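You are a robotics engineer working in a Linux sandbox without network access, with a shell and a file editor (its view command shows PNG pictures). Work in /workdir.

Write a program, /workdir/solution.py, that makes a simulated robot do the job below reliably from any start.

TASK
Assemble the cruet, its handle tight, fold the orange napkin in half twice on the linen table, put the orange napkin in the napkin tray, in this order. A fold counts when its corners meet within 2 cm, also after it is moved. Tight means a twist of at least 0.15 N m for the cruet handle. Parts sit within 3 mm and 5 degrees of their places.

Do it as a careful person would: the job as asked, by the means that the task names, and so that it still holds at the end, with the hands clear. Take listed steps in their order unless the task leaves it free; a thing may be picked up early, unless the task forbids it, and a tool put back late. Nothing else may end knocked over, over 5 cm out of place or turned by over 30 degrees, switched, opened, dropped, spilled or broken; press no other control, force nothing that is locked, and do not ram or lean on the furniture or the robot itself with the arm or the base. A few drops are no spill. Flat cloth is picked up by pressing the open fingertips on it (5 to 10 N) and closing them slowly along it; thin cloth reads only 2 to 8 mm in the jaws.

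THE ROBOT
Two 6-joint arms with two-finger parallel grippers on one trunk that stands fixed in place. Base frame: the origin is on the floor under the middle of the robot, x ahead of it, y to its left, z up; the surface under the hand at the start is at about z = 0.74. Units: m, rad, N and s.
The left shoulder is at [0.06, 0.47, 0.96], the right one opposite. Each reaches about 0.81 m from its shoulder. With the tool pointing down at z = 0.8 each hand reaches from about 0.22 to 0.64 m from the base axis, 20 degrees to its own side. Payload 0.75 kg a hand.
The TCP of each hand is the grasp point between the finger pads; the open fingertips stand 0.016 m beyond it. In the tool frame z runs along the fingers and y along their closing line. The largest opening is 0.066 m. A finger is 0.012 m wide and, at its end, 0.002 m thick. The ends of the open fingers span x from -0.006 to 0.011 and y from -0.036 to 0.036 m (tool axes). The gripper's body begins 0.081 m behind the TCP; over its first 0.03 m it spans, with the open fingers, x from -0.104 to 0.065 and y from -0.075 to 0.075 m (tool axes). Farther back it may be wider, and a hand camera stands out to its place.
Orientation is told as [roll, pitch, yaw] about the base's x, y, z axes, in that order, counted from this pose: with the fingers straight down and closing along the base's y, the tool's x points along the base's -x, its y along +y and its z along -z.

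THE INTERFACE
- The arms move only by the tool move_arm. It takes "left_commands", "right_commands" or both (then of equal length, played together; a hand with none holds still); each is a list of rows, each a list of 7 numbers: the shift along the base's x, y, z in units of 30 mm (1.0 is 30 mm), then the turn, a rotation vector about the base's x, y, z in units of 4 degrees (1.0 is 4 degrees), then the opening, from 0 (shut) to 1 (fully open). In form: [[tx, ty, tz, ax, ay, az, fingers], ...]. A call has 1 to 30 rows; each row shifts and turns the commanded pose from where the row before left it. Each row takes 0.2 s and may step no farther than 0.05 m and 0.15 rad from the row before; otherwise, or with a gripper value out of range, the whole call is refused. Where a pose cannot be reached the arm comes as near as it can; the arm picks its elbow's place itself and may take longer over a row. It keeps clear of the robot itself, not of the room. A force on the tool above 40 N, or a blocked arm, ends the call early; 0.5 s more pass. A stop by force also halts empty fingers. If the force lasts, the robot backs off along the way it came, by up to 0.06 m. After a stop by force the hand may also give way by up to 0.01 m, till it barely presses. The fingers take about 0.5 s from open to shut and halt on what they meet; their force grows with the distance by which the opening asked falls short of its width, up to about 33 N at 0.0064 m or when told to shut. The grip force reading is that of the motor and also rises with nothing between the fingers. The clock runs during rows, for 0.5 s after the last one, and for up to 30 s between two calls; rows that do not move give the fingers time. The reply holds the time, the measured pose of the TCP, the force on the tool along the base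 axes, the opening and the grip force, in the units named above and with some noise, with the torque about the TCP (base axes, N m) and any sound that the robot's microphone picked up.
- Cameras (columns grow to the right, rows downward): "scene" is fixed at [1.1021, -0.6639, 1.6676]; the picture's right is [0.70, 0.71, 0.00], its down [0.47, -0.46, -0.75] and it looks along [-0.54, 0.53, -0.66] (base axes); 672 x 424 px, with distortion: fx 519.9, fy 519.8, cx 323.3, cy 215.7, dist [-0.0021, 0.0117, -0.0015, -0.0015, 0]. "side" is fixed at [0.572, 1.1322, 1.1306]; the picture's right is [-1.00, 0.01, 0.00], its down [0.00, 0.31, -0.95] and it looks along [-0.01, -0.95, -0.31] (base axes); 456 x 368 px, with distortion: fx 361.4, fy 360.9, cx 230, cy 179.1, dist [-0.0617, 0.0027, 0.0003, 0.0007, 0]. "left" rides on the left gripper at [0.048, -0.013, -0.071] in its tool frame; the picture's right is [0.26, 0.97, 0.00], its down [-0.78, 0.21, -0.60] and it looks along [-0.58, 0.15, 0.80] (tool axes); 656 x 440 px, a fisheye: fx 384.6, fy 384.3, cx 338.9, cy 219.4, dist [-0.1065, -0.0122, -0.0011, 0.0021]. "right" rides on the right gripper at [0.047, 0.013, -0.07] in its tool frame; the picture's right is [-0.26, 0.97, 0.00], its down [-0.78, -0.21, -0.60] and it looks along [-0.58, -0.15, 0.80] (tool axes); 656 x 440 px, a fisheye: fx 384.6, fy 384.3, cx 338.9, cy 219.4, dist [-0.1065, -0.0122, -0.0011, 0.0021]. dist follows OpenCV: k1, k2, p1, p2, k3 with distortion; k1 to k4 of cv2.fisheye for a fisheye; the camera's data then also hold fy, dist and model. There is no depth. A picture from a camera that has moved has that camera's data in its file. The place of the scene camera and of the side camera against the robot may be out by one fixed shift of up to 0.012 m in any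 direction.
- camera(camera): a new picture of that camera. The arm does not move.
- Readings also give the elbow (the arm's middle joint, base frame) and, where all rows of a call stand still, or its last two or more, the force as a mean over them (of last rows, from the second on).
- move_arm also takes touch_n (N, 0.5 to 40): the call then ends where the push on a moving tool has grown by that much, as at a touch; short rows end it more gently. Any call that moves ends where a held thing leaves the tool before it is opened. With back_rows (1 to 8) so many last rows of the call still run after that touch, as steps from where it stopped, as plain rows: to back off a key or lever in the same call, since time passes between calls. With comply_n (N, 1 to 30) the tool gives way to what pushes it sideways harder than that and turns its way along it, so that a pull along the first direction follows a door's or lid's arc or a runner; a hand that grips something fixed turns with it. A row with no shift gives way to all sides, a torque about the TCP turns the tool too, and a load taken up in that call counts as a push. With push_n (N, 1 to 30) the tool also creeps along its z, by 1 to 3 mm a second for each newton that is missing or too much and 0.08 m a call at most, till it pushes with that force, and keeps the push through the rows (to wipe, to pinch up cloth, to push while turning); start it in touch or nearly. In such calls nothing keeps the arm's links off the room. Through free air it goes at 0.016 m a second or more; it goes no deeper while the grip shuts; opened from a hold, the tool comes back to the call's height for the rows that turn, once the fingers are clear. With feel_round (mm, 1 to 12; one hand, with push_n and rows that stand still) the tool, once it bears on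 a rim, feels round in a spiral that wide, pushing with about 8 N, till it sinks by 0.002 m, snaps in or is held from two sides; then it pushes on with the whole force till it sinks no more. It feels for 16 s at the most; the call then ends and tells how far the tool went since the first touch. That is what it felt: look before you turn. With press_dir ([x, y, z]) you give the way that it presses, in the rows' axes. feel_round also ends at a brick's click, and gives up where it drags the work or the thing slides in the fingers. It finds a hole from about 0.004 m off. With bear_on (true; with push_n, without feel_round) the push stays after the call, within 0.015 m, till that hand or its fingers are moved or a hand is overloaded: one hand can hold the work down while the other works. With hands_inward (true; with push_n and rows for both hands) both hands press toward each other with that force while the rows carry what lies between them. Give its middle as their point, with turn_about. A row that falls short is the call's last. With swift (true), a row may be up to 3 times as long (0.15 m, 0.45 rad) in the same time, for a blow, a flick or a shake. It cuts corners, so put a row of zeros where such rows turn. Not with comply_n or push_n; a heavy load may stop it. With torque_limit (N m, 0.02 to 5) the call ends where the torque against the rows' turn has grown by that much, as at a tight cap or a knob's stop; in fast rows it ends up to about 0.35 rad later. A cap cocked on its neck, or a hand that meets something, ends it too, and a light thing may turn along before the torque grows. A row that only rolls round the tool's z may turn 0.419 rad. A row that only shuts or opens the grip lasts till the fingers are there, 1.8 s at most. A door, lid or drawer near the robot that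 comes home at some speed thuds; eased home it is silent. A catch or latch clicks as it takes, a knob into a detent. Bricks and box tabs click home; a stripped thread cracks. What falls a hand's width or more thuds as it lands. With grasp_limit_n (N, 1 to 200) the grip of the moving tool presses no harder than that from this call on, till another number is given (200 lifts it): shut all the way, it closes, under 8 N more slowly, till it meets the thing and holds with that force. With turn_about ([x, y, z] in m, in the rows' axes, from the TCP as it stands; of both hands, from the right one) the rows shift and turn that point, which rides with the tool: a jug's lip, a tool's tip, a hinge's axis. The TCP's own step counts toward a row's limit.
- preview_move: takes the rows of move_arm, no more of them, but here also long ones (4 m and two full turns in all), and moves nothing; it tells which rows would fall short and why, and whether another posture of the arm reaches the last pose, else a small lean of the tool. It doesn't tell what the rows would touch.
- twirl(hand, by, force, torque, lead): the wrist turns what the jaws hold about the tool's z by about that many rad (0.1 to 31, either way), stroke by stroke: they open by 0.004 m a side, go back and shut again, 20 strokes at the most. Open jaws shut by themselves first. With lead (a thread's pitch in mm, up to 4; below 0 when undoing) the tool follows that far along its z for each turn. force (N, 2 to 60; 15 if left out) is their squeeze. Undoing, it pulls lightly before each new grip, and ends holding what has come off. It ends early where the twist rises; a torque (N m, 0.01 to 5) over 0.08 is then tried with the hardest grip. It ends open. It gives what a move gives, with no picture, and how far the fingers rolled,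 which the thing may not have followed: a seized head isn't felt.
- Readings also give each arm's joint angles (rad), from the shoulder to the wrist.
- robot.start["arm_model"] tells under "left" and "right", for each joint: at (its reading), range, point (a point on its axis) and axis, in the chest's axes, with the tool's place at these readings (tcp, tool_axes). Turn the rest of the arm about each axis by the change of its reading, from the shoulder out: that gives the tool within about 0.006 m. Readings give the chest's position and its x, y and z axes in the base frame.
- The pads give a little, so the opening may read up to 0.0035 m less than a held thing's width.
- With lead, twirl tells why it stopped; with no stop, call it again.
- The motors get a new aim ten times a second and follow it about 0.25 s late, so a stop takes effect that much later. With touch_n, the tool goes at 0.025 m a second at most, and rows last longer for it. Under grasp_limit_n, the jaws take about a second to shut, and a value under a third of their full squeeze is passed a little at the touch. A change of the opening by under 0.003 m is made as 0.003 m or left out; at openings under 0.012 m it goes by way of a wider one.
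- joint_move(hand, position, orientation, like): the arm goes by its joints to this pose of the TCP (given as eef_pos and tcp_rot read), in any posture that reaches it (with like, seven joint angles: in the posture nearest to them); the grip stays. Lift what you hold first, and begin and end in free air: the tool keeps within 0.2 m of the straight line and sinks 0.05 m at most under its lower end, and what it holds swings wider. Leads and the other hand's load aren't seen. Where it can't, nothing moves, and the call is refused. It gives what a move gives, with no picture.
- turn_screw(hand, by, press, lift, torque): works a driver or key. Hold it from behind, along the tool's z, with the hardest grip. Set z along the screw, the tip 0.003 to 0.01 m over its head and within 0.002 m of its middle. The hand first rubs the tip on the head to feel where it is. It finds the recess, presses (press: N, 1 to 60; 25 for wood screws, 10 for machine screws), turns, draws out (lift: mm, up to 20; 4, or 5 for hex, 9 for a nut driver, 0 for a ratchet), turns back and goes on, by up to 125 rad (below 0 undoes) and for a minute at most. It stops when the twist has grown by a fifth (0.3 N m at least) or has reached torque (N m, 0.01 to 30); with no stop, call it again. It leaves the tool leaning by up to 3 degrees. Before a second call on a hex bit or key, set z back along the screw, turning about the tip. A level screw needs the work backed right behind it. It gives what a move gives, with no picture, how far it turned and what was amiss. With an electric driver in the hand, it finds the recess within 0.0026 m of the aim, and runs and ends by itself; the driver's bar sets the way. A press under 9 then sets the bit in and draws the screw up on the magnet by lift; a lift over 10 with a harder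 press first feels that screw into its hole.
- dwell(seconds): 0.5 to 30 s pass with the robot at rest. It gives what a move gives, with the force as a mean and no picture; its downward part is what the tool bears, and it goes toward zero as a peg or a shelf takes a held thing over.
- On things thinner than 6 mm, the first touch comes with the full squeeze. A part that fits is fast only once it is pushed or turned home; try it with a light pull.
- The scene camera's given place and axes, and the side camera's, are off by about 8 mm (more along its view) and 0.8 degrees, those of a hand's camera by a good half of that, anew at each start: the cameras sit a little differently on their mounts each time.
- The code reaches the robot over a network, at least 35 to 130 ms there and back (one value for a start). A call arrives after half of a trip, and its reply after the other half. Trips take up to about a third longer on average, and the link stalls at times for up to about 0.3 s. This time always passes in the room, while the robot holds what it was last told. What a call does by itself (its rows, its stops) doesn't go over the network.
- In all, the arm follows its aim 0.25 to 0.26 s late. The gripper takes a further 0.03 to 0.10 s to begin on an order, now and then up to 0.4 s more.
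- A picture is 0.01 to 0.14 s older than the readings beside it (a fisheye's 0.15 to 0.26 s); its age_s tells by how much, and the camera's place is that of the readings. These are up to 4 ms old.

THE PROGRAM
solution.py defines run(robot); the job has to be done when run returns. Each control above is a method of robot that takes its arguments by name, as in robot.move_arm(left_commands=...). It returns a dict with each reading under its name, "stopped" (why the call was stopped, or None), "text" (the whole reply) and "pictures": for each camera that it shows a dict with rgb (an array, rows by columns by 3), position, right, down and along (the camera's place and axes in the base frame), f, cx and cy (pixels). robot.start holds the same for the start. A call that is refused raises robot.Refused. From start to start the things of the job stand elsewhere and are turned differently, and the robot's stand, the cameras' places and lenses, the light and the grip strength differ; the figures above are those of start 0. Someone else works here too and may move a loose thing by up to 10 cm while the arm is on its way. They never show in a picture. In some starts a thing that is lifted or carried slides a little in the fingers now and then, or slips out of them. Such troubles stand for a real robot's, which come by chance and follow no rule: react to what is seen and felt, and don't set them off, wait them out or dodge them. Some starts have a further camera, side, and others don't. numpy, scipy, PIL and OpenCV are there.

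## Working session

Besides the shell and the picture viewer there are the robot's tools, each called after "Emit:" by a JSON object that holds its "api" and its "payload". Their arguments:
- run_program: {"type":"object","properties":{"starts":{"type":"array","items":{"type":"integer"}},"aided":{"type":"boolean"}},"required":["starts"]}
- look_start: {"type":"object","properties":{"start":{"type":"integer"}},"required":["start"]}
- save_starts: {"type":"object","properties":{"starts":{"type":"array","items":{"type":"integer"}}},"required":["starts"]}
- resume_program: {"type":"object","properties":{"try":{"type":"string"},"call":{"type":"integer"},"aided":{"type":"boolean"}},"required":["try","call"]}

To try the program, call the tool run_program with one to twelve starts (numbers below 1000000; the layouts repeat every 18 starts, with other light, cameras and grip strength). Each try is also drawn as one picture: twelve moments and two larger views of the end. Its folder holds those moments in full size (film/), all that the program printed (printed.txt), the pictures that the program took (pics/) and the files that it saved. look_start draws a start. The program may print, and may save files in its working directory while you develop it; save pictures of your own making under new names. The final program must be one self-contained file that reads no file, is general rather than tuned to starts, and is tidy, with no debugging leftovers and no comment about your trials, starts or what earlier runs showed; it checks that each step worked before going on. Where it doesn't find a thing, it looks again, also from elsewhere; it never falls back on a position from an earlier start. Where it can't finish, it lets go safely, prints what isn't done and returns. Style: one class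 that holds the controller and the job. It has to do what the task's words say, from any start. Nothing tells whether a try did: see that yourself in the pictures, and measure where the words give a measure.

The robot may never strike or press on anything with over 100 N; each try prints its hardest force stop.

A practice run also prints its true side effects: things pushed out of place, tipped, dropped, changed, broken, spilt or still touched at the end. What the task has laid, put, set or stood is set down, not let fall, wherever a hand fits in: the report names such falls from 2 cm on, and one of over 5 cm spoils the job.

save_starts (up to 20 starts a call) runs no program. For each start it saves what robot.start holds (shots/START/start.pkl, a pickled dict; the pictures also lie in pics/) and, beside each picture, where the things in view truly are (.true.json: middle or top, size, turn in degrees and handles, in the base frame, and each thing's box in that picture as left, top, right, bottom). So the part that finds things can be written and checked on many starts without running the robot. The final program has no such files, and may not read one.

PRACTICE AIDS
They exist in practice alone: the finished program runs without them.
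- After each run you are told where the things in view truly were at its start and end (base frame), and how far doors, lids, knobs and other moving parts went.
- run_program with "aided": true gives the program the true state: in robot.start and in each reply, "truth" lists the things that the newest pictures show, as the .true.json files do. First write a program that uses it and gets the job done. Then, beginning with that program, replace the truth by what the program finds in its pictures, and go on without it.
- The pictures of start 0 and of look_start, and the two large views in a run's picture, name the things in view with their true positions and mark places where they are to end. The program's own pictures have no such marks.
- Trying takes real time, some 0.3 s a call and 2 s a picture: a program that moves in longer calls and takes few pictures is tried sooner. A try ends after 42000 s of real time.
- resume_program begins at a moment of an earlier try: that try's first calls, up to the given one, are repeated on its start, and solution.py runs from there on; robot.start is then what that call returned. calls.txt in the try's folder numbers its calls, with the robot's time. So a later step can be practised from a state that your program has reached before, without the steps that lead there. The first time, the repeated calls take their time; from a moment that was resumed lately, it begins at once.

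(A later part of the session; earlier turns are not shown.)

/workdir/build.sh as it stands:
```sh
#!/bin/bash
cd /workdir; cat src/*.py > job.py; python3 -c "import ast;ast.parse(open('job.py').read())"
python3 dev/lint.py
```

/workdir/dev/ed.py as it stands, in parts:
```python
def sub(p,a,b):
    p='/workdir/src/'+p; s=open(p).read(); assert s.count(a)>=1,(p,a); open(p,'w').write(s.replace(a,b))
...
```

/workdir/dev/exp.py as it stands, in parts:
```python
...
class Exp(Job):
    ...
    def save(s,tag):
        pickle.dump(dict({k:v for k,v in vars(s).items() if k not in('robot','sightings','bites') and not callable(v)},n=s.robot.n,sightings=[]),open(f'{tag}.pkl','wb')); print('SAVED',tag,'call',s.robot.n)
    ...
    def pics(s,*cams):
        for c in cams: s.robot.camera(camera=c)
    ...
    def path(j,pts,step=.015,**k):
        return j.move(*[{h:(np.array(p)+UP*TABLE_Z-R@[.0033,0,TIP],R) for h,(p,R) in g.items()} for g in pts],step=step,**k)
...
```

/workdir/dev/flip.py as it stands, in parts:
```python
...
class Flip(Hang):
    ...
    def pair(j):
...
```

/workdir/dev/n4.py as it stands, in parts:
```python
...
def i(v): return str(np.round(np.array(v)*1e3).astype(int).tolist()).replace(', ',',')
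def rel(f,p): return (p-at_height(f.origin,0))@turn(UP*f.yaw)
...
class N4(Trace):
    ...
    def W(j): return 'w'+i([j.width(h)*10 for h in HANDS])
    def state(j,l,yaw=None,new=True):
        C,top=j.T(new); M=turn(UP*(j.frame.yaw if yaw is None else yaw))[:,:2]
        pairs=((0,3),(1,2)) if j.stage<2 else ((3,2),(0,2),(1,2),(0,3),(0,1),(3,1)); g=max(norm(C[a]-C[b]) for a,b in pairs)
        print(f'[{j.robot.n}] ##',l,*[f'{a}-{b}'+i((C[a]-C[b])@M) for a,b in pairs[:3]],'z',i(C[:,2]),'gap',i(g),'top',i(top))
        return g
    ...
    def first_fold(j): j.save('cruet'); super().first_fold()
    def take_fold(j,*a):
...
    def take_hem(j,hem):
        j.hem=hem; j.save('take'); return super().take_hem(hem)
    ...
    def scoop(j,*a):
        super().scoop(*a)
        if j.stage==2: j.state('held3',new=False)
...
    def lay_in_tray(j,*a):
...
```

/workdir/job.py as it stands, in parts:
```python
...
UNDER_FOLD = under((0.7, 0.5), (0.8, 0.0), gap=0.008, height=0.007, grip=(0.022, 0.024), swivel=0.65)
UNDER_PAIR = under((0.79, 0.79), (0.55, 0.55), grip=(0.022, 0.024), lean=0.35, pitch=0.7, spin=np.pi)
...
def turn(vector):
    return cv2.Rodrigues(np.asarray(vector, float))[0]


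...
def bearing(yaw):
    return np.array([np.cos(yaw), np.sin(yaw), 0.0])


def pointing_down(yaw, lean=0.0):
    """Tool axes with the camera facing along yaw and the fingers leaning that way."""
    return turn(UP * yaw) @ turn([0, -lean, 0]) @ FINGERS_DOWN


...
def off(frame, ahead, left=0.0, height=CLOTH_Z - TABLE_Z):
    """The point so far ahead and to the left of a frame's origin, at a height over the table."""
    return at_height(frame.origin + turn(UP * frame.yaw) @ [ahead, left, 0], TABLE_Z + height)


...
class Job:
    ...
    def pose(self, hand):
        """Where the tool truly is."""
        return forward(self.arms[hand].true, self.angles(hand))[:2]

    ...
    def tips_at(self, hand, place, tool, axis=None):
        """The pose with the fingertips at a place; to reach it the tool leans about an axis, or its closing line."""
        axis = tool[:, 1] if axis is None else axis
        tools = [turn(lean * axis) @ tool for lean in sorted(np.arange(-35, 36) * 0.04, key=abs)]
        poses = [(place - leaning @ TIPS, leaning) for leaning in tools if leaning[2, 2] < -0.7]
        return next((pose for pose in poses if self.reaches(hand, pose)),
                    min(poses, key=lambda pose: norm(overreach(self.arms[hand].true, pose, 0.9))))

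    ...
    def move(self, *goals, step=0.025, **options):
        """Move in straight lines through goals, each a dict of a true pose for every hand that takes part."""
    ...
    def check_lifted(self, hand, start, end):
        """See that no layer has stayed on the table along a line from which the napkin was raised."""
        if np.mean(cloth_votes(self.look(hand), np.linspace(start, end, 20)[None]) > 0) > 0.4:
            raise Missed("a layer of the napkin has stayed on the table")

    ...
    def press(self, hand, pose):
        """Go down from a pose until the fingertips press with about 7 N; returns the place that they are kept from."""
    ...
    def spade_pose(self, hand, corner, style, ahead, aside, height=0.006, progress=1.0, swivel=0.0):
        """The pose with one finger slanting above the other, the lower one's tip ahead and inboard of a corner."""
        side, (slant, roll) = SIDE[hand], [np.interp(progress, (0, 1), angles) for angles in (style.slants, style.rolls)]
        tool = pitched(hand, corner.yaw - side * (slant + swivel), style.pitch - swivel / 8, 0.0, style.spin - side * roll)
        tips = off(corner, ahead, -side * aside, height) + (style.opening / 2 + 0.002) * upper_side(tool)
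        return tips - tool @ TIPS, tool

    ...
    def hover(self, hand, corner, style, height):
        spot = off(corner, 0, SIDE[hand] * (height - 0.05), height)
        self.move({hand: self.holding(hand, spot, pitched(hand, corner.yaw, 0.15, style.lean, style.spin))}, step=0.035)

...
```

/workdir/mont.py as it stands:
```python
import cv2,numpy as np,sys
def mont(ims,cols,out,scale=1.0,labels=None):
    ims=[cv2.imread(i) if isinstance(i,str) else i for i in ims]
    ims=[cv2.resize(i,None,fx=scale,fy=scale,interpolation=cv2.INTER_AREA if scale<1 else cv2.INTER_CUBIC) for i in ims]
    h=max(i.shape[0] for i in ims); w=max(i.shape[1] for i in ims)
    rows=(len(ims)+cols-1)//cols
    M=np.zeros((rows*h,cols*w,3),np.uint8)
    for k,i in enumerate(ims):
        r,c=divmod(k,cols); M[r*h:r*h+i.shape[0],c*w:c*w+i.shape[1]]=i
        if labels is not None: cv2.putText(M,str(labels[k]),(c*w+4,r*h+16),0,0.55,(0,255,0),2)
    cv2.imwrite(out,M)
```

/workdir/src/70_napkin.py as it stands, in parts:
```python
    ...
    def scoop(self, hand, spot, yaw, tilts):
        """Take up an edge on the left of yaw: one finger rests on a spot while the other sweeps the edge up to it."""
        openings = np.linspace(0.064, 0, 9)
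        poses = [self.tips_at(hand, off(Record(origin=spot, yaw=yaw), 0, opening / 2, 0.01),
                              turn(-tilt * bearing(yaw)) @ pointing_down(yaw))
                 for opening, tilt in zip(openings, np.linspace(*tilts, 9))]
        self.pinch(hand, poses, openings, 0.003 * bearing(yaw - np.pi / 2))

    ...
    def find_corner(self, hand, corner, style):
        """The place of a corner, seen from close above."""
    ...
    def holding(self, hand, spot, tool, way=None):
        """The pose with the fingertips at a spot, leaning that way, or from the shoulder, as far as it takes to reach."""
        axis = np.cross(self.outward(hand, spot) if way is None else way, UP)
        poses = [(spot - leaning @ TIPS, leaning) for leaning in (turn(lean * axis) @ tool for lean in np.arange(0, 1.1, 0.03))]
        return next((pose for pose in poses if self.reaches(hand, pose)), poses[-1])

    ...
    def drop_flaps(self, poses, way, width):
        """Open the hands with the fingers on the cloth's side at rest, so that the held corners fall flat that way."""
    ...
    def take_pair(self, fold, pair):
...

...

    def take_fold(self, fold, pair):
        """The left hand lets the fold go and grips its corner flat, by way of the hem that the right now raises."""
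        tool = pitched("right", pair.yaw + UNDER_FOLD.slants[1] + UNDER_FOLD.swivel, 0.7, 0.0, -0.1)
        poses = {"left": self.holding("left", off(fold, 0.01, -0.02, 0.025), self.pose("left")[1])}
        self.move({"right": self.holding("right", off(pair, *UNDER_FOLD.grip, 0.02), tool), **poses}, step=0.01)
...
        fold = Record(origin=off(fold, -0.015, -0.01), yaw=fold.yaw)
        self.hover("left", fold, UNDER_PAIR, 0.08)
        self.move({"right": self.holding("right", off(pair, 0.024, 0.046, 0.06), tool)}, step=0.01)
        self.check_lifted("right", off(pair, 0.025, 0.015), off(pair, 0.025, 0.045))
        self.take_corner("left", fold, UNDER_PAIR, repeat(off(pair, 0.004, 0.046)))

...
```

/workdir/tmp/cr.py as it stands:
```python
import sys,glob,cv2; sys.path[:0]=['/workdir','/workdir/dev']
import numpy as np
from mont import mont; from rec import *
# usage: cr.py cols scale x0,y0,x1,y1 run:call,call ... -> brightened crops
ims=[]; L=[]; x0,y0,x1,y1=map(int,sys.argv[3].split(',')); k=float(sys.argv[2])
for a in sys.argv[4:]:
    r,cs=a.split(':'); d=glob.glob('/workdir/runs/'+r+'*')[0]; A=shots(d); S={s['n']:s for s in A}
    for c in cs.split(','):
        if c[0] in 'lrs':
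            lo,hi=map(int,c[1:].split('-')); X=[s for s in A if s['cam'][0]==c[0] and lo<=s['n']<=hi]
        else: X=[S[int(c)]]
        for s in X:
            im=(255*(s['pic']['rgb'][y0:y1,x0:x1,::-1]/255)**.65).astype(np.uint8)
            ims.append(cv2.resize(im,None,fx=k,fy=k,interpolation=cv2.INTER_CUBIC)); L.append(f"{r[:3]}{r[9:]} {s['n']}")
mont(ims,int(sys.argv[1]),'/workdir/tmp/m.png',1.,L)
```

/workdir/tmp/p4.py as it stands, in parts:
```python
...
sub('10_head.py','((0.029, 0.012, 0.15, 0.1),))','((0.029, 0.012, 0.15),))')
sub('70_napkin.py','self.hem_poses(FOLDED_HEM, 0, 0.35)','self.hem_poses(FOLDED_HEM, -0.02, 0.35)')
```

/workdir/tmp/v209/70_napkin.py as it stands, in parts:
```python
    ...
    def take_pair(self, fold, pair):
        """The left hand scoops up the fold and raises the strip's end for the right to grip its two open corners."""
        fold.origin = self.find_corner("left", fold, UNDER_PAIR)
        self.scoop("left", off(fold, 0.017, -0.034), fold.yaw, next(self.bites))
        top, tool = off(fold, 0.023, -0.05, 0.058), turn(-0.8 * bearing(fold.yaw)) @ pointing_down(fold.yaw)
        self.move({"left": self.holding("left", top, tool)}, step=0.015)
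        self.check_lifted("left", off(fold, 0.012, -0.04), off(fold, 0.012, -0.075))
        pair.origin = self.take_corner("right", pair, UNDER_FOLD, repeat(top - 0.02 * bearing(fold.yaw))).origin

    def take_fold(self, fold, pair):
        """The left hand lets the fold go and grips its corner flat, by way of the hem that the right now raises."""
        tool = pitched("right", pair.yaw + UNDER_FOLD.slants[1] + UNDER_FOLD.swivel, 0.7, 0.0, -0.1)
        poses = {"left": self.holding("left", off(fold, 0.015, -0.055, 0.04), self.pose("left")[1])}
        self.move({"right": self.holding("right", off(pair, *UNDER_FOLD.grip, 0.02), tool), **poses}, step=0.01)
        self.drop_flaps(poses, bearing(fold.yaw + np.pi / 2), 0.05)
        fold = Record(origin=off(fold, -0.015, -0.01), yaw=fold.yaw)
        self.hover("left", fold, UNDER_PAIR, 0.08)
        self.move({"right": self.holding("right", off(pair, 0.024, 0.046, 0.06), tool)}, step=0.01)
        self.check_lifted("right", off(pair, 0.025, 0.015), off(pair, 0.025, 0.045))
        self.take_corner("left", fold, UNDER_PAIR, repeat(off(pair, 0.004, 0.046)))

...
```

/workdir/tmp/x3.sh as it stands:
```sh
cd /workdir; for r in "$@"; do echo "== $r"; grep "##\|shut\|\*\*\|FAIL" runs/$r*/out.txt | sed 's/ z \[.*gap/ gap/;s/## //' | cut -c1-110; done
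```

```bash
cd /workdir && cp -r src tmp/v209 && python3 - <<'E'
import sys; sys.path[:0]=['dev']
from ed import *
between_=between
F='70_napkin.py'
sub(F,'''        """The left hand scoops up the fold and raises the strip's end for the right to grip its two open corners."""
        fold.origin = self.find_corner("left", fold, UNDER_PAIR)
        self.scoop("left", off(fold, 0.017, -0.034), fold.yaw, next(self.bites))
        top, tool = off(fold, 0.023, -0.05, 0.058), turn(-0.8 * bearing(fold.yaw)) @ pointing_down(fold.yaw)
        self.move({"left": self.holding("left", top, tool)}, step=0.015)
        self.check_lifted("left", off(fold, 0.012, -0.04), off(fold, 0.012, -0.075))
        pair.origin = self.take_corner("right", pair, UNDER_FOLD, repeat(top - 0.02 * bearing(fold.yaw))).origin
''','''        """The left hand raises the strip's end by the fold for the right to grip its two open corners.

        The fold is scooped up from its end, which takes the same length of both layers."""
        fold.origin, across = self.find_corner("left", fold, UNDER_PAIR), fold.yaw + np.pi / 2
        self.scoop("left", off(fold, 0.032, -0.004), across, next(self.bites))
        tool = turn(-0.8 * bearing(fold.yaw)) @ pointing_down(across)
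        self.move({"left": self.holding("left", off(fold, 0.014, -0.042, 0.048), tool)}, step=0.015)
        pair.origin = self.take_corner("right", pair, UNDER_FOLD, repeat(off(fold, 0.008, -0.06))).origin
''')
sub(F,'''off(fold, 0.015, -0.055, 0.04), self.pose("left")[1])}''','''off(fold, 0.01, -0.02, 0.025), self.pose("left")[1])}''')
sub(F,'''self.drop_flaps(poses, bearing(fold.yaw + np.pi / 2), 0.05)''','''self.drop_flaps(poses, -bearing(fold.yaw), 0.05)''')
E
./build.sh
cat > tmp/nap.py <<'E'
import sys; sys.path[:0]=['/workdir/dev']
from n4 import *
class Y(N4):
    def assemble_cruet(j): pass
def run(robot): Y(robot).run()
E
python3 - <<'E'
p='/workdir/dev/n4.py'; s=open(p).read()
s=s.replace('''    def take_fold(j,*a):
        j.args=a; j.save('pair'); super().take_fold(*a)
''','''    def take_fold(j,*a):
        j.args=a; j.save('pair'); j.S('pair'); super().take_fold(*a); j.S('both')
    def take_pair(j,fold,pair): j.f2=fold; super().take_pair(fold,pair)
    def S(j,l): C,top=j.T(); print(f'[{j.robot.n}] @',l,j.W(),i(rel(j.f2,C)[[0,3]]-[0,-.177,0]),i(top))
    def take_corner(j,hand,corner,style,*a):
        if style is job.UNDER_FOLD: j.S('lift'); j.pics('left')
        return super().take_corner(hand,corner,style,*a)
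''')
s=s.replace("""        if j.stage==2: j.state('held3',new=False)""","""        if j.stage==2: j.state('held3',new=False)
        else: j.S('shut')""")
open(p,'w').write(s)
E
cat > tmp/h1.py <<'E'
import sys,re,glob,numpy as np
for r in sys.argv[1:]:
  for d in sorted(glob.glob(f'/workdir/runs/{r}*'),key=lambda d:(d[:17],len(d),d)):
    T=open(d+'/out.txt').read(); g=lambda p:re.findall(p,T); o=[d.split('start')[1],'f1',*g(r'## fold1 0-3(\S+)')]
    for l,w,c,t in g(r'@ (\w+) w(\S+) (\S+) (\d+)'):
        w,c=eval(w),np.array(eval(c)); s=lambda v:f'{v[0]},{v[1]}'
        o.append(dict(shut=f'| w{w[0]} t{t}',lift=f'w{w[0]} at {s(c[1])} T {s(c[0]-c[1])}',pair=f'| T {s(c[0]-c[1])} w{w[1]}',both=f'L w{w[0]}')[l])
    o+=['| sp'+a[2:]+' g'+b+' t'+c for a,b,c in g(r'fold2 span (\S+).*gap (\d+) top (\d+)')]+['| G'+a+' t'+b for a,b in g(r'## tray.*gap (\d+) top (\d+)')]
    o+=[f'<{n} {x[:38]}>' for n,x in g(r'\[(\d+)\] FAIL (?:set_down )?(anew|.*)')]+g(r'Stopped because ([^.]*)')+g('Traceback')+[f'**{n}' for n in g(r'\*\* \[(\d+)\] (?!.*(?:torque|click))')][:6]+[f'!!{n}' for n in g(r'!! \[(\d+)\]')][:4]
    print(*o)
E
cp tmp/nap.py solution.py
```

```text
(no output)
```

Emit:
{"api": "run_program", "payload": {"starts": [77,78,80,81,82,85,87,88], "aided": true}}

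```text
start 77: the program ran to its end; ended at 303 s after 238 calls; force stops 0; side effects: none; picture: runs/211_start77/film.png
truly, at the start (base frame, m): salt pot middle [0.355, -0.272, 0.775], turned -90.0 degrees; pepper pot middle [0.355, -0.342, 0.775], turned -90.0 degrees; oregano pot middle [0.433, -0.45, 0.775], turned -90.0 degrees; mustard pot middle [0.352, -0.418, 0.775], turned -90.0 degrees; cruet column middle [0.5, -0.45, 0.771], turned -90.0 degrees; cruet handle middle [0.55, -0.42, 0.764], turned -90.0 degrees; orange napkin middle [0.481, -0.031, 0.741], its own corners [[0.296, 0.14, 0.741], [0.313, -0.215, 0.741], [0.664, -0.198, 0.741], [0.648, 0.149, 0.741]], 98% lying open; linen table top [0.545, -0.02, 0.74], turned -90.0 degrees; napkin tray top [0.445, 0.32, 0.745], turned -90.0 degrees; cruet tray middle [0.445, -0.36, 0.746], turned -90.0 degrees; cruet stand middle [0.489, -0.324, 0.783], turned -90.0 degrees; napkin tray middle [0.445, 0.32, 0.755], turned -90.0 degrees
truly, at the end (base frame, m): salt pot middle [0.355, -0.272, 0.775], turned -90.0 degrees; pepper pot middle [0.355, -0.342, 0.775], turned -90.0 degrees; oregano pot middle [0.433, -0.45, 0.775], turned -90.0 degrees; mustard pot middle [0.352, -0.418, 0.775], turned -90.0 degrees; cruet column middle [0.5, -0.45, 0.771], turned -90.0 degrees; cruet handle middle [0.55, -0.42, 0.764], turned -90.0 degrees; orange napkin middle [0.443, 0.319, 0.748], its own corners [[0.537, 0.251, 0.749], [0.521, 0.231, 0.747], [0.527, 0.231, 0.746], [0.52, 0.23, 0.747]], 26% lying open; linen table top [0.545, -0.02, 0.74], turned -90.0 degrees; napkin tray top [0.445, 0.32, 0.745], turned -90.0 degrees; napkin tray middle [0.445, 0.32, 0.755], turned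 -90.0 degrees; cruet tray middle [0.445, -0.36, 0.746], turned -90.0 degrees; cruet stand middle [0.489, -0.324, 0.783], turned -90.0 degrees

start 78: the program ran to its end; ended at 311 s after 234 calls; force stops 0; side effects: none; picture: runs/211_start78/film.png
truly, at the start (base frame, m): salt pot middle [0.355, -0.272, 0.775], turned -90.0 degrees; pepper pot middle [0.355, -0.342, 0.775], turned -90.0 degrees; oregano pot middle [0.433, -0.45, 0.775], turned -90.0 degrees; mustard pot middle [0.352, -0.418, 0.775], turned -90.0 degrees; cruet column middle [0.5, -0.45, 0.771], turned -90.0 degrees; cruet handle middle [0.55, -0.42, 0.764], turned -90.0 degrees; orange napkin middle [0.513, -0.011, 0.741], its own corners [[0.324, 0.155, 0.741], [0.35, -0.2, 0.741], [0.7, -0.173, 0.741], [0.675, 0.173, 0.741]], 98% lying open; linen table top [0.545, -0.02, 0.74], turned -90.0 degrees; napkin tray top [0.445, 0.32, 0.745], turned -90.0 degrees; cruet tray middle [0.445, -0.36, 0.746], turned -90.0 degrees; cruet stand middle [0.489, -0.324, 0.783], turned -90.0 degrees; napkin tray middle [0.445, 0.32, 0.755], turned -90.0 degrees
truly, at the end (base frame, m): salt pot middle [0.355, -0.272, 0.775], turned -90.0 degrees; pepper pot middle [0.355, -0.342, 0.775], turned -90.0 degrees; oregano pot middle [0.433, -0.45, 0.775], turned -90.0 degrees; mustard pot middle [0.352, -0.418, 0.775], turned -90.0 degrees; cruet column middle [0.5, -0.45, 0.771], turned -90.0 degrees; cruet handle middle [0.55, -0.42, 0.764], turned -90.0 degrees; orange napkin middle [0.44, 0.33, 0.748], its own corners [[0.525, 0.244, 0.752], [0.522, 0.248, 0.746], [0.524, 0.248, 0.746], [0.512, 0.238, 0.748]], 26% lying open; linen table top [0.545, -0.02, 0.74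], turned -90.0 degrees; napkin tray top [0.445, 0.32, 0.745], turned -90.0 degrees; napkin tray middle [0.445, 0.32, 0.755], turned -90.0 degrees; cruet tray middle [0.445, -0.36, 0.746], turned -90.0 degrees; cruet stand middle [0.489, -0.324, 0.783], turned -90.0 degrees

start 80: the program ran to its end; ended at 327 s after 237 calls; force stops 0; side effects: none; picture: runs/211_start80/film.png
truly, at the start (base frame, m): salt pot middle [0.355, -0.272, 0.775], turned -90.0 degrees; pepper pot middle [0.355, -0.342, 0.775], turned -90.0 degrees; oregano pot middle [0.433, -0.45, 0.775], turned -90.0 degrees; mustard pot middle [0.352, -0.418, 0.775], turned -90.0 degrees; cruet column middle [0.5, -0.45, 0.771], turned -90.0 degrees; cruet handle middle [0.55, -0.42, 0.764], turned -90.0 degrees; orange napkin middle [0.472, -0.046, 0.741], its own corners [[0.296, 0.134, 0.741], [0.296, -0.222, 0.741], [0.647, -0.221, 0.741], [0.647, 0.125, 0.741]], 97% lying open; linen table top [0.545, -0.02, 0.74], turned -90.0 degrees; napkin tray top [0.445, 0.32, 0.745], turned -90.0 degrees; cruet tray middle [0.445, -0.36, 0.746], turned -90.0 degrees; cruet stand middle [0.489, -0.324, 0.783], turned -90.0 degrees; napkin tray middle [0.445, 0.32, 0.755], turned -90.0 degrees
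truly, at the end (base frame, m): salt pot middle [0.355, -0.272, 0.775], turned -90.0 degrees; pepper pot middle [0.355, -0.342, 0.775], turned -90.0 degrees; oregano pot middle [0.433, -0.45, 0.775], turned -90.0 degrees; mustard pot middle [0.352, -0.418, 0.775], turned -90.0 degrees; cruet column middle [0.5, -0.45, 0.771], turned -90.0 degrees; cruet handle middle [0.55, -0.42, 0.764], turned -90.0 degrees; orange napkin middle [0.445, 0.322, 0.748], its own corners [[0.535, 0.244, 0.75], [0.522, 0.231, 0.747], [0.526, 0.231, 0.746], [0.525, 0.241, 0.749]], 26% lying open; linen table top [0.545, -0.02, 0.74], turned -90.0 degrees; napkin tray top [0.445, 0.32, 0.745], turned -90.0 degrees; napkin tray middle [0.445, 0.32, 0.755], turned -90.0 degrees; cruet tray middle [0.445, -0.36, 0.746], turned -90.0 degrees; cruet stand middle [0.489, -0.324, 0.783], turned -90.0 degrees

start 81: the program ran to its end; ended at 307 s after 244 calls; force stops 0; side effects: none; picture: runs/211_start81/film.png
truly, at the start (base frame, m): salt pot middle [0.355, -0.272, 0.775], turned -90.0 degrees; pepper pot middle [0.355, -0.342, 0.775], turned -90.0 degrees; oregano pot middle [0.433, -0.45, 0.775], turned -90.0 degrees; mustard pot middle [0.352, -0.418, 0.775], turned -90.0 degrees; cruet column middle [0.5, -0.45, 0.771], turned -90.0 degrees; cruet handle middle [0.55, -0.42, 0.764], turned -90.0 degrees; orange napkin middle [0.502, -0.036, 0.741], its own corners [[0.314, 0.132, 0.741], [0.338, -0.223, 0.741], [0.688, -0.2, 0.741], [0.666, 0.146, 0.741]], 97% lying open; linen table top [0.545, -0.02, 0.74], turned -90.0 degrees; napkin tray top [0.445, 0.32, 0.745], turned -90.0 degrees; cruet stand middle [0.489, -0.324, 0.783], turned -90.0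 degrees; cruet tray middle [0.445, -0.36, 0.746], turned -90.0 degrees; napkin tray middle [0.445, 0.32, 0.755], turned -90.0 degrees
truly, at the end (base frame, m): salt pot middle [0.355, -0.272, 0.775], turned -90.0 degrees; pepper pot middle [0.355, -0.342, 0.775], turned -90.0 degrees; oregano pot middle [0.433, -0.45, 0.775], turned -90.0 degrees; mustard pot middle [0.352, -0.418, 0.775], turned -90.0 degrees; cruet column middle [0.5, -0.45, 0.771], turned -90.0 degrees; cruet handle middle [0.55, -0.42, 0.764], turned -90.0 degrees; orange napkin middle [0.448, 0.325, 0.748], its own corners [[0.541, 0.247, 0.748], [0.527, 0.238, 0.746], [0.531, 0.241, 0.746], [0.53, 0.24, 0.748]], 25% lying open; linen table top [0.545, -0.02, 0.74], turned -90.0 degrees; napkin tray top [0.445, 0.32, 0.745], turned -90.0 degrees; napkin tray middle [0.445, 0.32, 0.755], turned -90.0 degrees; cruet tray middle [0.445, -0.36, 0.746], turned -90.0 degrees; cruet stand middle [0.489, -0.324, 0.783], turned -90.0 degrees

start 82: the program ran to its end; ended at 300 s after 234 calls; force stops 0; side effects: none; picture: runs/211_start82/film.png
truly, at the start (base frame, m): salt pot middle [0.355, -0.272, 0.775], turned -90.0 degrees; pepper pot middle [0.355, -0.342, 0.775], turned -90.0 degrees; oregano pot middle [0.433, -0.45, 0.775], turned -90.0 degrees; mustard pot middle [0.352, -0.418, 0.775], turned -90.0 degrees; cruet column middle [0.5, -0.45, 0.771], turned -90.0 degrees; cruet handle middle [0.55, -0.42, 0.764], turned -90.0 degrees; orange napkin middle [0.39, -0.033, 0.741], its own corners [[0.222, 0.154, 0.741], [0.206, -0.201, 0.741], [0.557, -0.216, 0.741], [0.573, 0.13, 0.741]], 98% lying open; linen table top [0.545, -0.02, 0.74], turned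 -90.0 degrees; napkin tray top [0.445, 0.32, 0.745], turned -90.0 degrees; cruet tray middle [0.445, -0.36, 0.746], turned -90.0 degrees; cruet stand middle [0.489, -0.324, 0.783], turned -90.0 degrees; napkin tray middle [0.445, 0.32, 0.755], turned -90.0 degrees
truly, at the end (base frame, m): salt pot middle [0.355, -0.272, 0.775], turned -90.0 degrees; pepper pot middle [0.355, -0.342, 0.775], turned -90.0 degrees; oregano pot middle [0.433, -0.45, 0.775], turned -90.0 degrees; mustard pot middle [0.352, -0.418, 0.775], turned -90.0 degrees; cruet column middle [0.5, -0.45, 0.771], turned -90.0 degrees; cruet handle middle [0.55, -0.42, 0.764], turned -90.0 degrees; orange napkin middle [0.448, 0.326, 0.748], its own corners [[0.546, 0.262, 0.749], [0.525, 0.239, 0.747], [0.538, 0.245, 0.746], [0.525, 0.236, 0.747]], 26% lying open; linen table top [0.545, -0.02, 0.74], turned -90.0 degrees; napkin tray top [0.445, 0.32, 0.745], turned -90.0 degrees; napkin tray middle [0.445, 0.32, 0.755], turned -90.0 degrees; cruet tray middle [0.445, -0.36, 0.746], turned -90.0 degrees; cruet stand middle [0.489, -0.324, 0.783], turned -90.0 degrees

start 85: the program ran to its end; ended at 309 s after 237 calls; force stops 0; side effects: none; picture: runs/211_start85/film.png
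truly, at the start (base frame, m): salt pot middle [0.355, -0.272, 0.775], turned -90.0 degrees; pepper pot middle [0.355, -0.342, 0.775], turned -90.0 degrees; oregano pot middle [0.433, -0.45, 0.775], turned -90.0 degrees; mustard pot middle [0.352, -0.418, 0.775], turned -90.0 degrees; cruet column middle [0.5, -0.45, 0.771], turned -90.0 degrees; cruet handle middle [0.55, -0.42, 0.764], turned -90.0 degrees; orange napkin middle [0.399, -0.019, 0.741], its own corners [[0.197, 0.132, 0.741], [0.252, -0.22, 0.741], [0.599, -0.165, 0.741], [0.546, 0.177, 0.741]], 98% lying open; linen table top [0.545, -0.02, 0.74], turned -90.0 degrees; napkin tray top [0.445, 0.32, 0.745], turned -90.0 degrees; cruet tray middle [0.445, -0.36, 0.746], turned -90.0 degrees; cruet stand middle [0.489, -0.324, 0.783], turned -90.0 degrees; napkin tray middle [0.445, 0.32, 0.755], turned -90.0 degrees
truly, at the end (base frame, m): salt pot middle [0.355, -0.272, 0.775], turned -90.0 degrees; pepper pot middle [0.355, -0.342, 0.775], turned -90.0 degrees; oregano pot middle [0.433, -0.45, 0.775], turned -90.0 degrees; mustard pot middle [0.352, -0.418, 0.775], turned -90.0 degrees; cruet column middle [0.5, -0.45, 0.771], turned -90.0 degrees; cruet handle middle [0.55, -0.42, 0.764], turned -90.0 degrees; orange napkin middle [0.444, 0.331, 0.748], its own corners [[0.544, 0.266, 0.749], [0.521, 0.243, 0.747], [0.532, 0.248, 0.746], [0.524, 0.246, 0.747]], 26% lying open; linen table top [0.545, -0.02, 0.74], turned -90.0 degrees; napkin tray top [0.445, 0.32, 0.745], turned -90.0 degrees; napkin tray middle [0.445, 0.32, 0.755], turned -90.0 degrees; cruet tray middle [0.445, -0.36, 0.746], turned -90.0 degrees; cruet stand middle [0.489, -0.324, 0.783], turned -90.0 degrees

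start 87: the program ran to its end; ended at 318 s after 235 calls; force stops 0; side effects: none; picture: runs/211_start87/film.png
truly, at the start (base frame, m): salt pot middle [0.355, -0.272, 0.775], turned -90.0 degrees; pepper pot middle [0.355, -0.342, 0.775], turned -90.0 degrees; oregano pot middle [0.433, -0.45, 0.775], turned -90.0 degrees; mustard pot middle [0.352, -0.418, 0.775], turned -90.0 degrees; cruet column middle [0.5, -0.45, 0.771], turned -90.0 degrees; cruet handle middle [0.55, -0.42, 0.764], turned -90.0 degrees; orange napkin middle [0.427, -0.006, 0.741], its own corners [[0.242, 0.166, 0.741], [0.259, -0.19, 0.741], [0.61, -0.173, 0.741], [0.594, 0.173, 0.741]], 98% lying open; linen table top [0.545, -0.02, 0.74], turned -90.0 degrees; napkin tray top [0.445, 0.32, 0.745], turned -90.0 degrees; cruet tray middle [0.445, -0.36, 0.746], turned -90.0 degrees; cruet stand middle [0.489, -0.324, 0.783], turned -90.0 degrees; napkin tray middle [0.445, 0.32, 0.755], turned -90.0 degrees
truly, at the end (base frame, m): salt pot middle [0.355, -0.272, 0.775], turned -90.0 degrees; pepper pot middle [0.355, -0.342, 0.775], turned -90.0 degrees; oregano pot middle [0.433, -0.45, 0.775], turned -90.0 degrees; mustard pot middle [0.352, -0.418, 0.775], turned -90.0 degrees; cruet column middle [0.5, -0.45, 0.771], turned -90.0 degrees; cruet handle middle [0.55, -0.42, 0.764], turned -90.0 degrees; orange napkin middle [0.447, 0.327, 0.748], its own corners [[0.539, 0.254, 0.75], [0.522, 0.239, 0.747], [0.529, 0.239, 0.746], [0.52, 0.235, 0.747]], 26% lying open; linen table top [0.545, -0.02, 0.74], turned -90.0 degrees; napkin tray top [0.445, 0.32, 0.745], turned -90.0 degrees; napkin tray middle [0.445, 0.32, 0.755], turned -90.0 degrees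; cruet tray middle [0.445, -0.36, 0.746], turned -90.0 degrees; cruet stand middle [0.489, -0.324, 0.783], turned -90.0 degrees

start 88: the program ran to its end; ended at 318 s after 234 calls; force stops 0; side effects: none; picture: runs/211_start88/film.png
truly, at the start (base frame, m): salt pot middle [0.355, -0.272, 0.775], turned -90.0 degrees; pepper pot middle [0.355, -0.342, 0.775], turned -90.0 degrees; oregano pot middle [0.433, -0.45, 0.775], turned -90.0 degrees; mustard pot middle [0.352, -0.418, 0.775], turned -90.0 degrees; cruet column middle [0.5, -0.45, 0.771], turned -90.0 degrees; cruet handle middle [0.55, -0.42, 0.764], turned -90.0 degrees; orange napkin middle [0.471, -0.002, 0.741], its own corners [[0.286, 0.169, 0.741], [0.304, -0.187, 0.741], [0.654, -0.168, 0.741], [0.638, 0.178, 0.741]], 97% lying open; linen table top [0.545, -0.02, 0.74], turned -90.0 degrees; napkin tray top [0.445, 0.32, 0.745], turned -90.0 degrees; cruet tray middle [0.445, -0.36, 0.746], turned -90.0 degrees; cruet stand middle [0.489, -0.324, 0.783], turned -90.0 degrees
truly, at the end (base frame, m): salt pot middle [0.355, -0.272, 0.775], turned -90.0 degrees; pepper pot middle [0.355, -0.342, 0.775], turned -90.0 degrees; oregano pot middle [0.433, -0.45, 0.775], turned -90.0 degrees; mustard pot middle [0.352, -0.418, 0.775], turned -90.0 degrees; cruet column middle [0.5, -0.45, 0.771], turned -90.0 degrees; cruet handle middle [0.55, -0.42, 0.764], turned -90.0 degrees; orange napkin middle [0.448, 0.318, 0.748], its own corners [[0.533, 0.236, 0.748], [0.528, 0.233, 0.747], [0.531, 0.232, 0.746], [0.529, 0.234, 0.749]], 26% lying open; linen table top [0.545, -0.02, 0.74], turned -90.0 degrees; napkin tray top [0.445, 0.32, 0.745], turned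 -90.0 degrees; napkin tray middle [0.445, 0.32, 0.755], turned -90.0 degrees; cruet tray middle [0.445, -0.36, 0.746], turned -90.0 degrees; cruet stand middle [0.489, -0.324, 0.783], turned -90.0 degrees
```

```bash
cd /workdir; python3 tmp/h1.py 211
```

```text
77 f1 [-1,-1] | w14 t18 w14 at -6,-14 T -3,7 | T -19,20 w20 L w20 | sp133 g24 t20 | G27 t27
78 f1 [-5,-2] | w16 t18 w16 at -6,-12 T 0,2 | T -14,10 w20 L w22 | sp137 g13 t22 | G16 t28
80 f1 [0,2] | w18 t17 w18 at -7,8 T -4,2 | T -4,2 w20 L w21 | sp118 g20 t22 | G19 t27
81 f1 [-2,1] | w15 t27 w15 at -9,1 T -3,2 | T -7,4 w19 L w19 | sp124 g17 t21 | G17 t26
82 f1 [4,5] | w13 t20 w13 at 1,-16 T -10,7 | T -25,18 w19 L w19 | sp130 g32 t20 | G33 t24
85 f1 [-1,3] | w16 t26 w16 at -8,5 T -6,1 | T -24,8 w23 L w20 | sp125 g26 t18 | G33 t25
87 f1 [1,4] | w17 t19 w17 at -6,-14 T -6,25 | T -22,28 w22 L w29 | sp128 g26 t23 | G27 t25
88 f1 [-2,-1] | w16 t17 w16 at -9,-9 T 0,1 | T -7,5 w18 L w21 | sp127 g9 t19 | G6 t22
```

```bash
cd /workdir; rm -f tmp/m.png; A=""; for s in 77 80 81 82 85 88; do n=$(grep "@ lift" runs/211_start$s/out.txt | sed 's/\[\([0-9]*\)\].*/\1/'); A="$A 211_start$s:$((n+1))"; done; python3 tmp/cr.py 3 1.5 220,0,540,200 $A
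```

```text
(no output)
```

View /workdir/tmp/m.png

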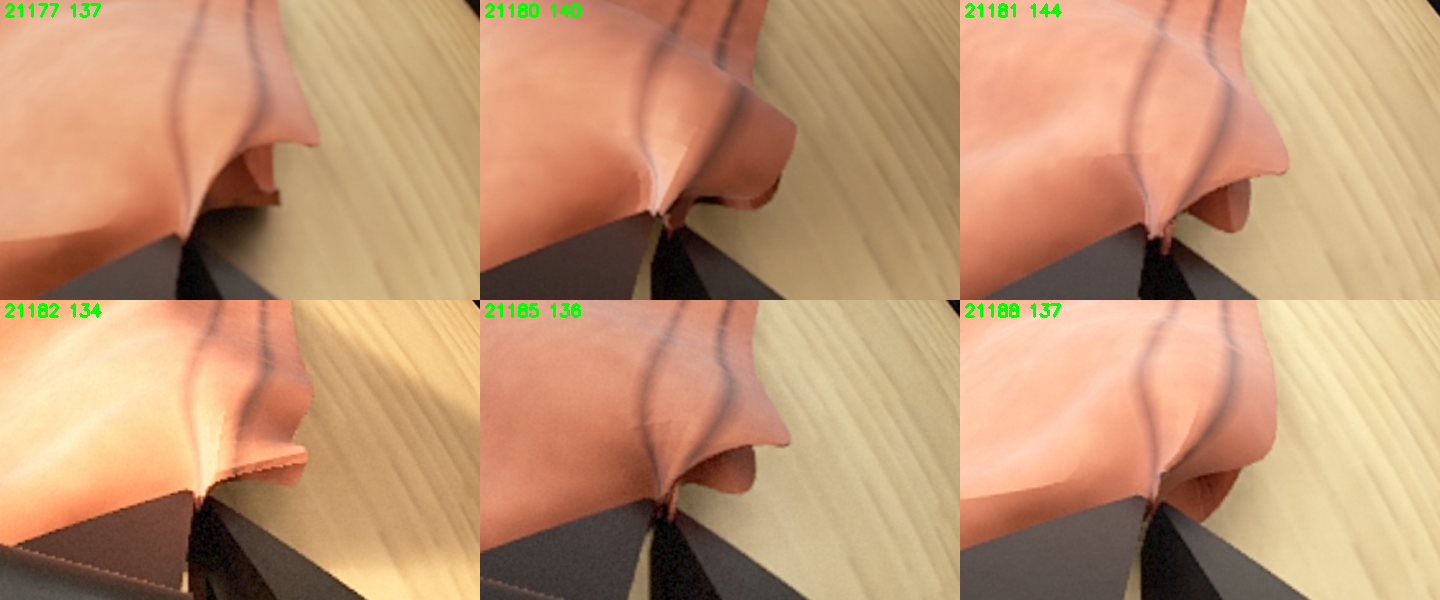

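```bash
cd /workdir && cp tmp/v209/70_napkin.py src/ && ./build.sh; cat dev/x3.py | cut -c1-220 | head -40; ls -d runs/16[67]* runs/18[012]* ; cat tmp/x3.py | cut -c1-200 | head -20
```

```text
from n4 import *
class X(N4):
    jam=1; tries=((.048,(0,.03)),)*4
    def take_pair(j, fold, pair):
        j.frame=fold; j.state('before')
        for depth,tilts in j.tries:
            fold.origin = j.find_corner("left", fold, UNDER_PAIR)
            j.scoop("left", off(fold, 0.017, -depth), fold.yaw, tilts)
            j.pics('left','right'); j.state('scooped')
            if j.width("left")<j.jam: break
            place,tool=j.pose('left')
            j.drop_flaps({'left':(place+.003*UP,tool)},bearing(fold.yaw+np.pi/2),.06)
            j.pics('left','right'); j.state('reopened')
        top, tool = off(fold, 0.023, -0.016 - depth, 0.058), turn(-0.8 * bearing(fold.yaw)) @ pointing_down(fold.yaw)
        j.move({"left": j.holding("left", top, tool)}, step=0.015)
        A=np.arange(0,.16,.002); v=cloth_votes(j.look('left'),np.array([[off(fold,x,-a,.005) for a in A] for x in (.005,.015,.025,.04)]))
        print(j.robot.n,'## foot',i([A[r>0].min(initial=1) for r in v])); j.state('tent')
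        pair.origin = j.take_corner("right", pair, top - 0.02 * bearing(fold.yaw), UNDER_FOLD).origin
        j.pics('left','right'); j.state('gripped')
    def flip_end(j): j.stretch(FAR_END, STRIP, -0.17, 0.09, 0.2, 0.42); j.pics('left','right'); print(j.robot.n,'## span',i(j.span),j.held_at('right'))
    def find_napkin(j,s): return s is QUARTERED or super().find_napkin(s)
class Y(X):
    """scoop in slow motion"""
    def check_unmoved(j,h): pass
    def begin(j):
        j.stage=1; strip=j.find_napkin(HALVED); j.F,j.P=[Record(origin=c,yaw=strip.yaw) for c in strip.corners[:2]]
        j.F.origin=j.find_corner('left',j.F,UNDER_PAIR); j.state('before')
    def watcher(j):
        j.arms['right'].opening=.06
        j.move({'right':j.spade_pose('right',j.P,UNDER_FOLD,-.02,.03,.08,0)},{'right':j.spade_pose('right',j.P,UNDER_FOLD,-.022,.05,.012,0)})
    def shut(j,hand,poses,openings):
        if len(poses)<9: return super().shut(hand,poses,openings)
        j.watcher(); j.taken[hand]=poses[-1]
        for p,o in zip(poses,openings):
            j.follow({hand:[p]},rest=0,openings=[o]); j.pics('left','right'); t=j.pose(hand)[1]; w=j.width(hand)
            print(j.robot.n,'##',j.W(),'pin',i(10*rel(j.F,j.tips(hand)-t[:,1]*w/2-UP*.74)),'tilt',i(-t[2,1]),j.reading['left_wrist_force'])
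runs/166_start28
runs/167_start28
runs/180_start27
runs/181_start30
runs/182_start30
import sys,glob,cv2,re; sys.path[:0]=['/workdir/dev']
from rec import *; from mont import mont
ims=[];L=[]
for r in sys.argv[1:]:
    d=glob.glob('/workdir/runs/'+r+'*')[0]; T=open(d+'/out.txt').read(); S=[s for s in shots(d) if s['cam']=='left']
    N=[int(x) for p in (r'\[(\d+)\] ## scooped',r'(\d+) ## foot',r'\[(\d+)\] ## gripped') for x in re.findall(p,T)[-1:]]+[int(x) for x in re.findall(r'\[(\d+)\] fit',T)[-1:]+re.findall(r'\[(\d+)\] mar
    for n in (N+[9999]*6)[:6]:
        s=[s for s in S if s['n']<=n][-1]; ims.append(s['pic']['rgb'][:340,90:590,::-1].copy()); L.append(f"{r} {s['n']}")
mont(ims,6,'/workdir/tmp/m.png',.54,L)
```

```bash
cd /workdir && cat > tmp/x6.py <<'E'
import sys; sys.path[:0]=['/workdir/dev']
from n4 import *
class Stop(Exception): pass
class Y(N4):
    def assemble_cruet(j): pass
    def watcher(j,P):
        j.arms['right'].opening=.066
        j.hover('right',P,UNDER_FOLD,.06); j.move({'right':j.spade_pose('right',P,UNDER_FOLD,-.03,.04,.012,0,-.35)})
    def sweeper(j,fold,y,z,tilt,w):
        tool=turn(-tilt*bearing(fold.yaw))@pointing_down(fold.yaw)
        return j.tips_at('left',off(fold,.017,y,z)-w/2*tool[:,1],tool)
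    def take_pair(j,fold,pair):
        j.f2=fold; fold.origin=j.find_corner('left',fold,UNDER_PAIR); j.S('flat')
        j.arms['left'].opening=w=.064; t=.4
        j.move({'left':j.sweeper(fold,.012,.05,t,w)},{'left':j.sweeper(fold,.012,.014,t,w)}); j.watcher(pair)
        p=j.sweeper(fold,.012,.01,t,w); dz=(j.press('left',p)-p[0]-p[1]@TIPS)[2]+.003; j.pics('right')
        for y in (-.012,-.026,-.04,.012):
            j.move({'left':j.sweeper(fold,y,.01+dz,t,w)},step=.006); j.pics('right'); j.S(f'push{i(y)}')
        raise Stop
def run(robot):
    try: Y(robot).run()
    except Stop: pass
E
cp tmp/x6.py solution.py
```

```text
(no output)
```

Emit:
{"api": "run_program", "payload": {"starts": [80,81,85,88], "aided": true}}

```text
start 80: the program ran to its end; ended at 192 s after 144 calls; force stops 0; side effects: none; picture: runs/212_start80/film.png
truly, at the start (base frame, m): salt pot middle [0.355, -0.272, 0.775], turned -90.0 degrees; pepper pot middle [0.355, -0.342, 0.775], turned -90.0 degrees; oregano pot middle [0.433, -0.45, 0.775], turned -90.0 degrees; mustard pot middle [0.352, -0.418, 0.775], turned -90.0 degrees; cruet column middle [0.5, -0.45, 0.771], turned -90.0 degrees; cruet handle middle [0.55, -0.42, 0.764], turned -90.0 degrees; orange napkin middle [0.472, -0.046, 0.741], its own corners [[0.296, 0.134, 0.741], [0.296, -0.222, 0.741], [0.647, -0.221, 0.741], [0.647, 0.125, 0.741]], 97% lying open; linen table top [0.545, -0.02, 0.74], turned -90.0 degrees; napkin tray top [0.445, 0.32, 0.745], turned -90.0 degrees; cruet tray middle [0.445, -0.36, 0.746], turned -90.0 degrees; cruet stand middle [0.489, -0.324, 0.783], turned -90.0 degrees; napkin tray middle [0.445, 0.32, 0.755], turned -90.0 degrees
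truly, at the end (base frame, m): salt pot middle [0.355, -0.272, 0.775], turned -90.0 degrees; pepper pot middle [0.355, -0.342, 0.775], turned -90.0 degrees; oregano pot middle [0.433, -0.45, 0.775], turned -90.0 degrees; mustard pot middle [0.352, -0.418, 0.775], turned -90.0 degrees; cruet column middle [0.5, -0.45, 0.771], turned -90.0 degrees; cruet handle middle [0.55, -0.42, 0.764], turned -90.0 degrees; orange napkin middle [0.511, -0.043, 0.742], its own corners [[0.319, -0.008, 0.741], [0.601, -0.217, 0.741], [0.605, -0.217, 0.741], [0.321, -0.007, 0.741]], 50% lying open; linen table top [0.545, -0.02, 0.74], turned -90.0 degrees; napkin tray top [0.445, 0.32, 0.745], turned -90.0 degrees; napkin tray middle [0.445, 0.32, 0.755], turned -90.0 degrees; cruet stand middle [0.489, -0.324, 0.783], turned -90.0 degrees; cruet tray middle [0.445, -0.36, 0.746], turned -90.0 degrees

start 81: the program ran to its end; ended at 178 s after 146 calls; force stops 0; side effects: none; picture: runs/212_start81/film.png
truly, at the start (base frame, m): salt pot middle [0.355, -0.272, 0.775], turned -90.0 degrees; pepper pot middle [0.355, -0.342, 0.775], turned -90.0 degrees; oregano pot middle [0.433, -0.45, 0.775], turned -90.0 degrees; mustard pot middle [0.352, -0.418, 0.775], turned -90.0 degrees; cruet column middle [0.5, -0.45, 0.771], turned -90.0 degrees; cruet handle middle [0.55, -0.42, 0.764], turned -90.0 degrees; orange napkin middle [0.502, -0.036, 0.741], its own corners [[0.314, 0.132, 0.741], [0.338, -0.223, 0.741], [0.688, -0.2, 0.741], [0.666, 0.146, 0.741]], 97% lying open; linen table top [0.545, -0.02, 0.74], turned -90.0 degrees; napkin tray top [0.445, 0.32, 0.745], turned -90.0 degrees; cruet stand middle [0.489, -0.324, 0.783], turned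 -90.0 degrees; cruet tray middle [0.445, -0.36, 0.746], turned -90.0 degrees; napkin tray middle [0.445, 0.32, 0.755], turned -90.0 degrees
truly, at the end (base frame, m): salt pot middle [0.355, -0.272, 0.775], turned -90.0 degrees; pepper pot middle [0.355, -0.342, 0.775], turned -90.0 degrees; oregano pot middle [0.433, -0.45, 0.775], turned -90.0 degrees; mustard pot middle [0.352, -0.418, 0.775], turned -90.0 degrees; cruet column middle [0.5, -0.45, 0.771], turned -90.0 degrees; cruet handle middle [0.55, -0.42, 0.764], turned -90.0 degrees; orange napkin middle [0.506, -0.047, 0.742], its own corners [[0.313, -0.015, 0.742], [0.598, -0.219, 0.741], [0.602, -0.219, 0.741], [0.315, -0.011, 0.741]], 50% lying open; linen table top [0.545, -0.02, 0.74], turned -90.0 degrees; napkin tray top [0.445, 0.32, 0.745], turned -90.0 degrees; napkin tray middle [0.445, 0.32, 0.755], turned -90.0 degrees; cruet stand middle [0.489, -0.324, 0.783], turned -90.0 degrees; cruet tray middle [0.445, -0.36, 0.746], turned -90.0 degrees

start 85: the program ran to its end; ended at 182 s after 144 calls; force stops 0; side effects: none; picture: runs/212_start85/film.png
truly, at the start (base frame, m): salt pot middle [0.355, -0.272, 0.775], turned -90.0 degrees; pepper pot middle [0.355, -0.342, 0.775], turned -90.0 degrees; oregano pot middle [0.433, -0.45, 0.775], turned -90.0 degrees; mustard pot middle [0.352, -0.418, 0.775], turned -90.0 degrees; cruet column middle [0.5, -0.45, 0.771], turned -90.0 degrees; cruet handle middle [0.55, -0.42, 0.764], turned -90.0 degrees; orange napkin middle [0.399, -0.019, 0.741], its own corners [[0.197, 0.132, 0.741], [0.252, -0.22, 0.741], [0.599, -0.165, 0.741], [0.546, 0.177, 0.741]], 98% lying open; linen table top [0.545, -0.02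, 0.74], turned -90.0 degrees; napkin tray top [0.445, 0.32, 0.745], turned -90.0 degrees; cruet tray middle [0.445, -0.36, 0.746], turned -90.0 degrees; cruet stand middle [0.489, -0.324, 0.783], turned -90.0 degrees; napkin tray middle [0.445, 0.32, 0.755], turned -90.0 degrees
truly, at the end (base frame, m): salt pot middle [0.355, -0.272, 0.775], turned -90.0 degrees; pepper pot middle [0.355, -0.342, 0.775], turned -90.0 degrees; oregano pot middle [0.433, -0.45, 0.775], turned -90.0 degrees; mustard pot middle [0.352, -0.418, 0.775], turned -90.0 degrees; cruet column middle [0.5, -0.45, 0.771], turned -90.0 degrees; cruet handle middle [0.55, -0.42, 0.764], turned -90.0 degrees; orange napkin middle [0.51, -0.042, 0.742], its own corners [[0.318, -0.006, 0.743], [0.6, -0.216, 0.741], [0.602, -0.216, 0.741], [0.319, -0.004, 0.741]], 50% lying open; linen table top [0.545, -0.02, 0.74], turned -90.0 degrees; napkin tray top [0.445, 0.32, 0.745], turned -90.0 degrees; napkin tray middle [0.445, 0.32, 0.755], turned -90.0 degrees; cruet stand middle [0.489, -0.324, 0.783], turned -90.0 degrees; cruet tray middle [0.445, -0.36, 0.746], turned -90.0 degrees

start 88: the program ran to its end; ended at 190 s after 145 calls; force stops 0; side effects: none; picture: runs/212_start88/film.png
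truly, at the start (base frame, m): salt pot middle [0.355, -0.272, 0.775], turned -90.0 degrees; pepper pot middle [0.355, -0.342, 0.775], turned -90.0 degrees; oregano pot middle [0.433, -0.45, 0.775], turned -90.0 degrees; mustard pot middle [0.352, -0.418, 0.775], turned -90.0 degrees; cruet column middle [0.5, -0.45, 0.771], turned -90.0 degrees; cruet handle middle [0.55, -0.42, 0.764], turned -90.0 degrees; orange napkin middle [0.471, -0.002, 0.741], its own corners [[0.286, 0.169, 0.741], [0.304, -0.187, 0.741], [0.654, -0.168, 0.741], [0.638, 0.178, 0.741]], 97% lying open; linen table top [0.545, -0.02, 0.74], turned -90.0 degrees; napkin tray top [0.445, 0.32, 0.745], turned -90.0 degrees; cruet tray middle [0.445, -0.36, 0.746], turned -90.0 degrees; cruet stand middle [0.489, -0.324, 0.783], turned -90.0 degrees
truly, at the end (base frame, m): salt pot middle [0.355, -0.272, 0.775], turned -90.0 degrees; pepper pot middle [0.355, -0.342, 0.775], turned -90.0 degrees; oregano pot middle [0.433, -0.45, 0.775], turned -90.0 degrees; mustard pot middle [0.352, -0.418, 0.775], turned -90.0 degrees; cruet column middle [0.5, -0.45, 0.771], turned -90.0 degrees; cruet handle middle [0.55, -0.42, 0.764], turned -90.0 degrees; orange napkin middle [0.507, -0.048, 0.742], its own corners [[0.316, -0.013, 0.741], [0.598, -0.221, 0.742], [0.599, -0.222, 0.741], [0.316, -0.01, 0.741]], 50% lying open; linen table top [0.545, -0.02, 0.74], turned -90.0 degrees; napkin tray top [0.445, 0.32, 0.745], turned -90.0 degrees; napkin tray middle [0.445, 0.32, 0.755], turned -90.0 degrees; cruet stand middle [0.489, -0.324, 0.783], turned -90.0 degrees; cruet tray middle [0.445, -0.36, 0.746], turned -90.0 degrees
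```

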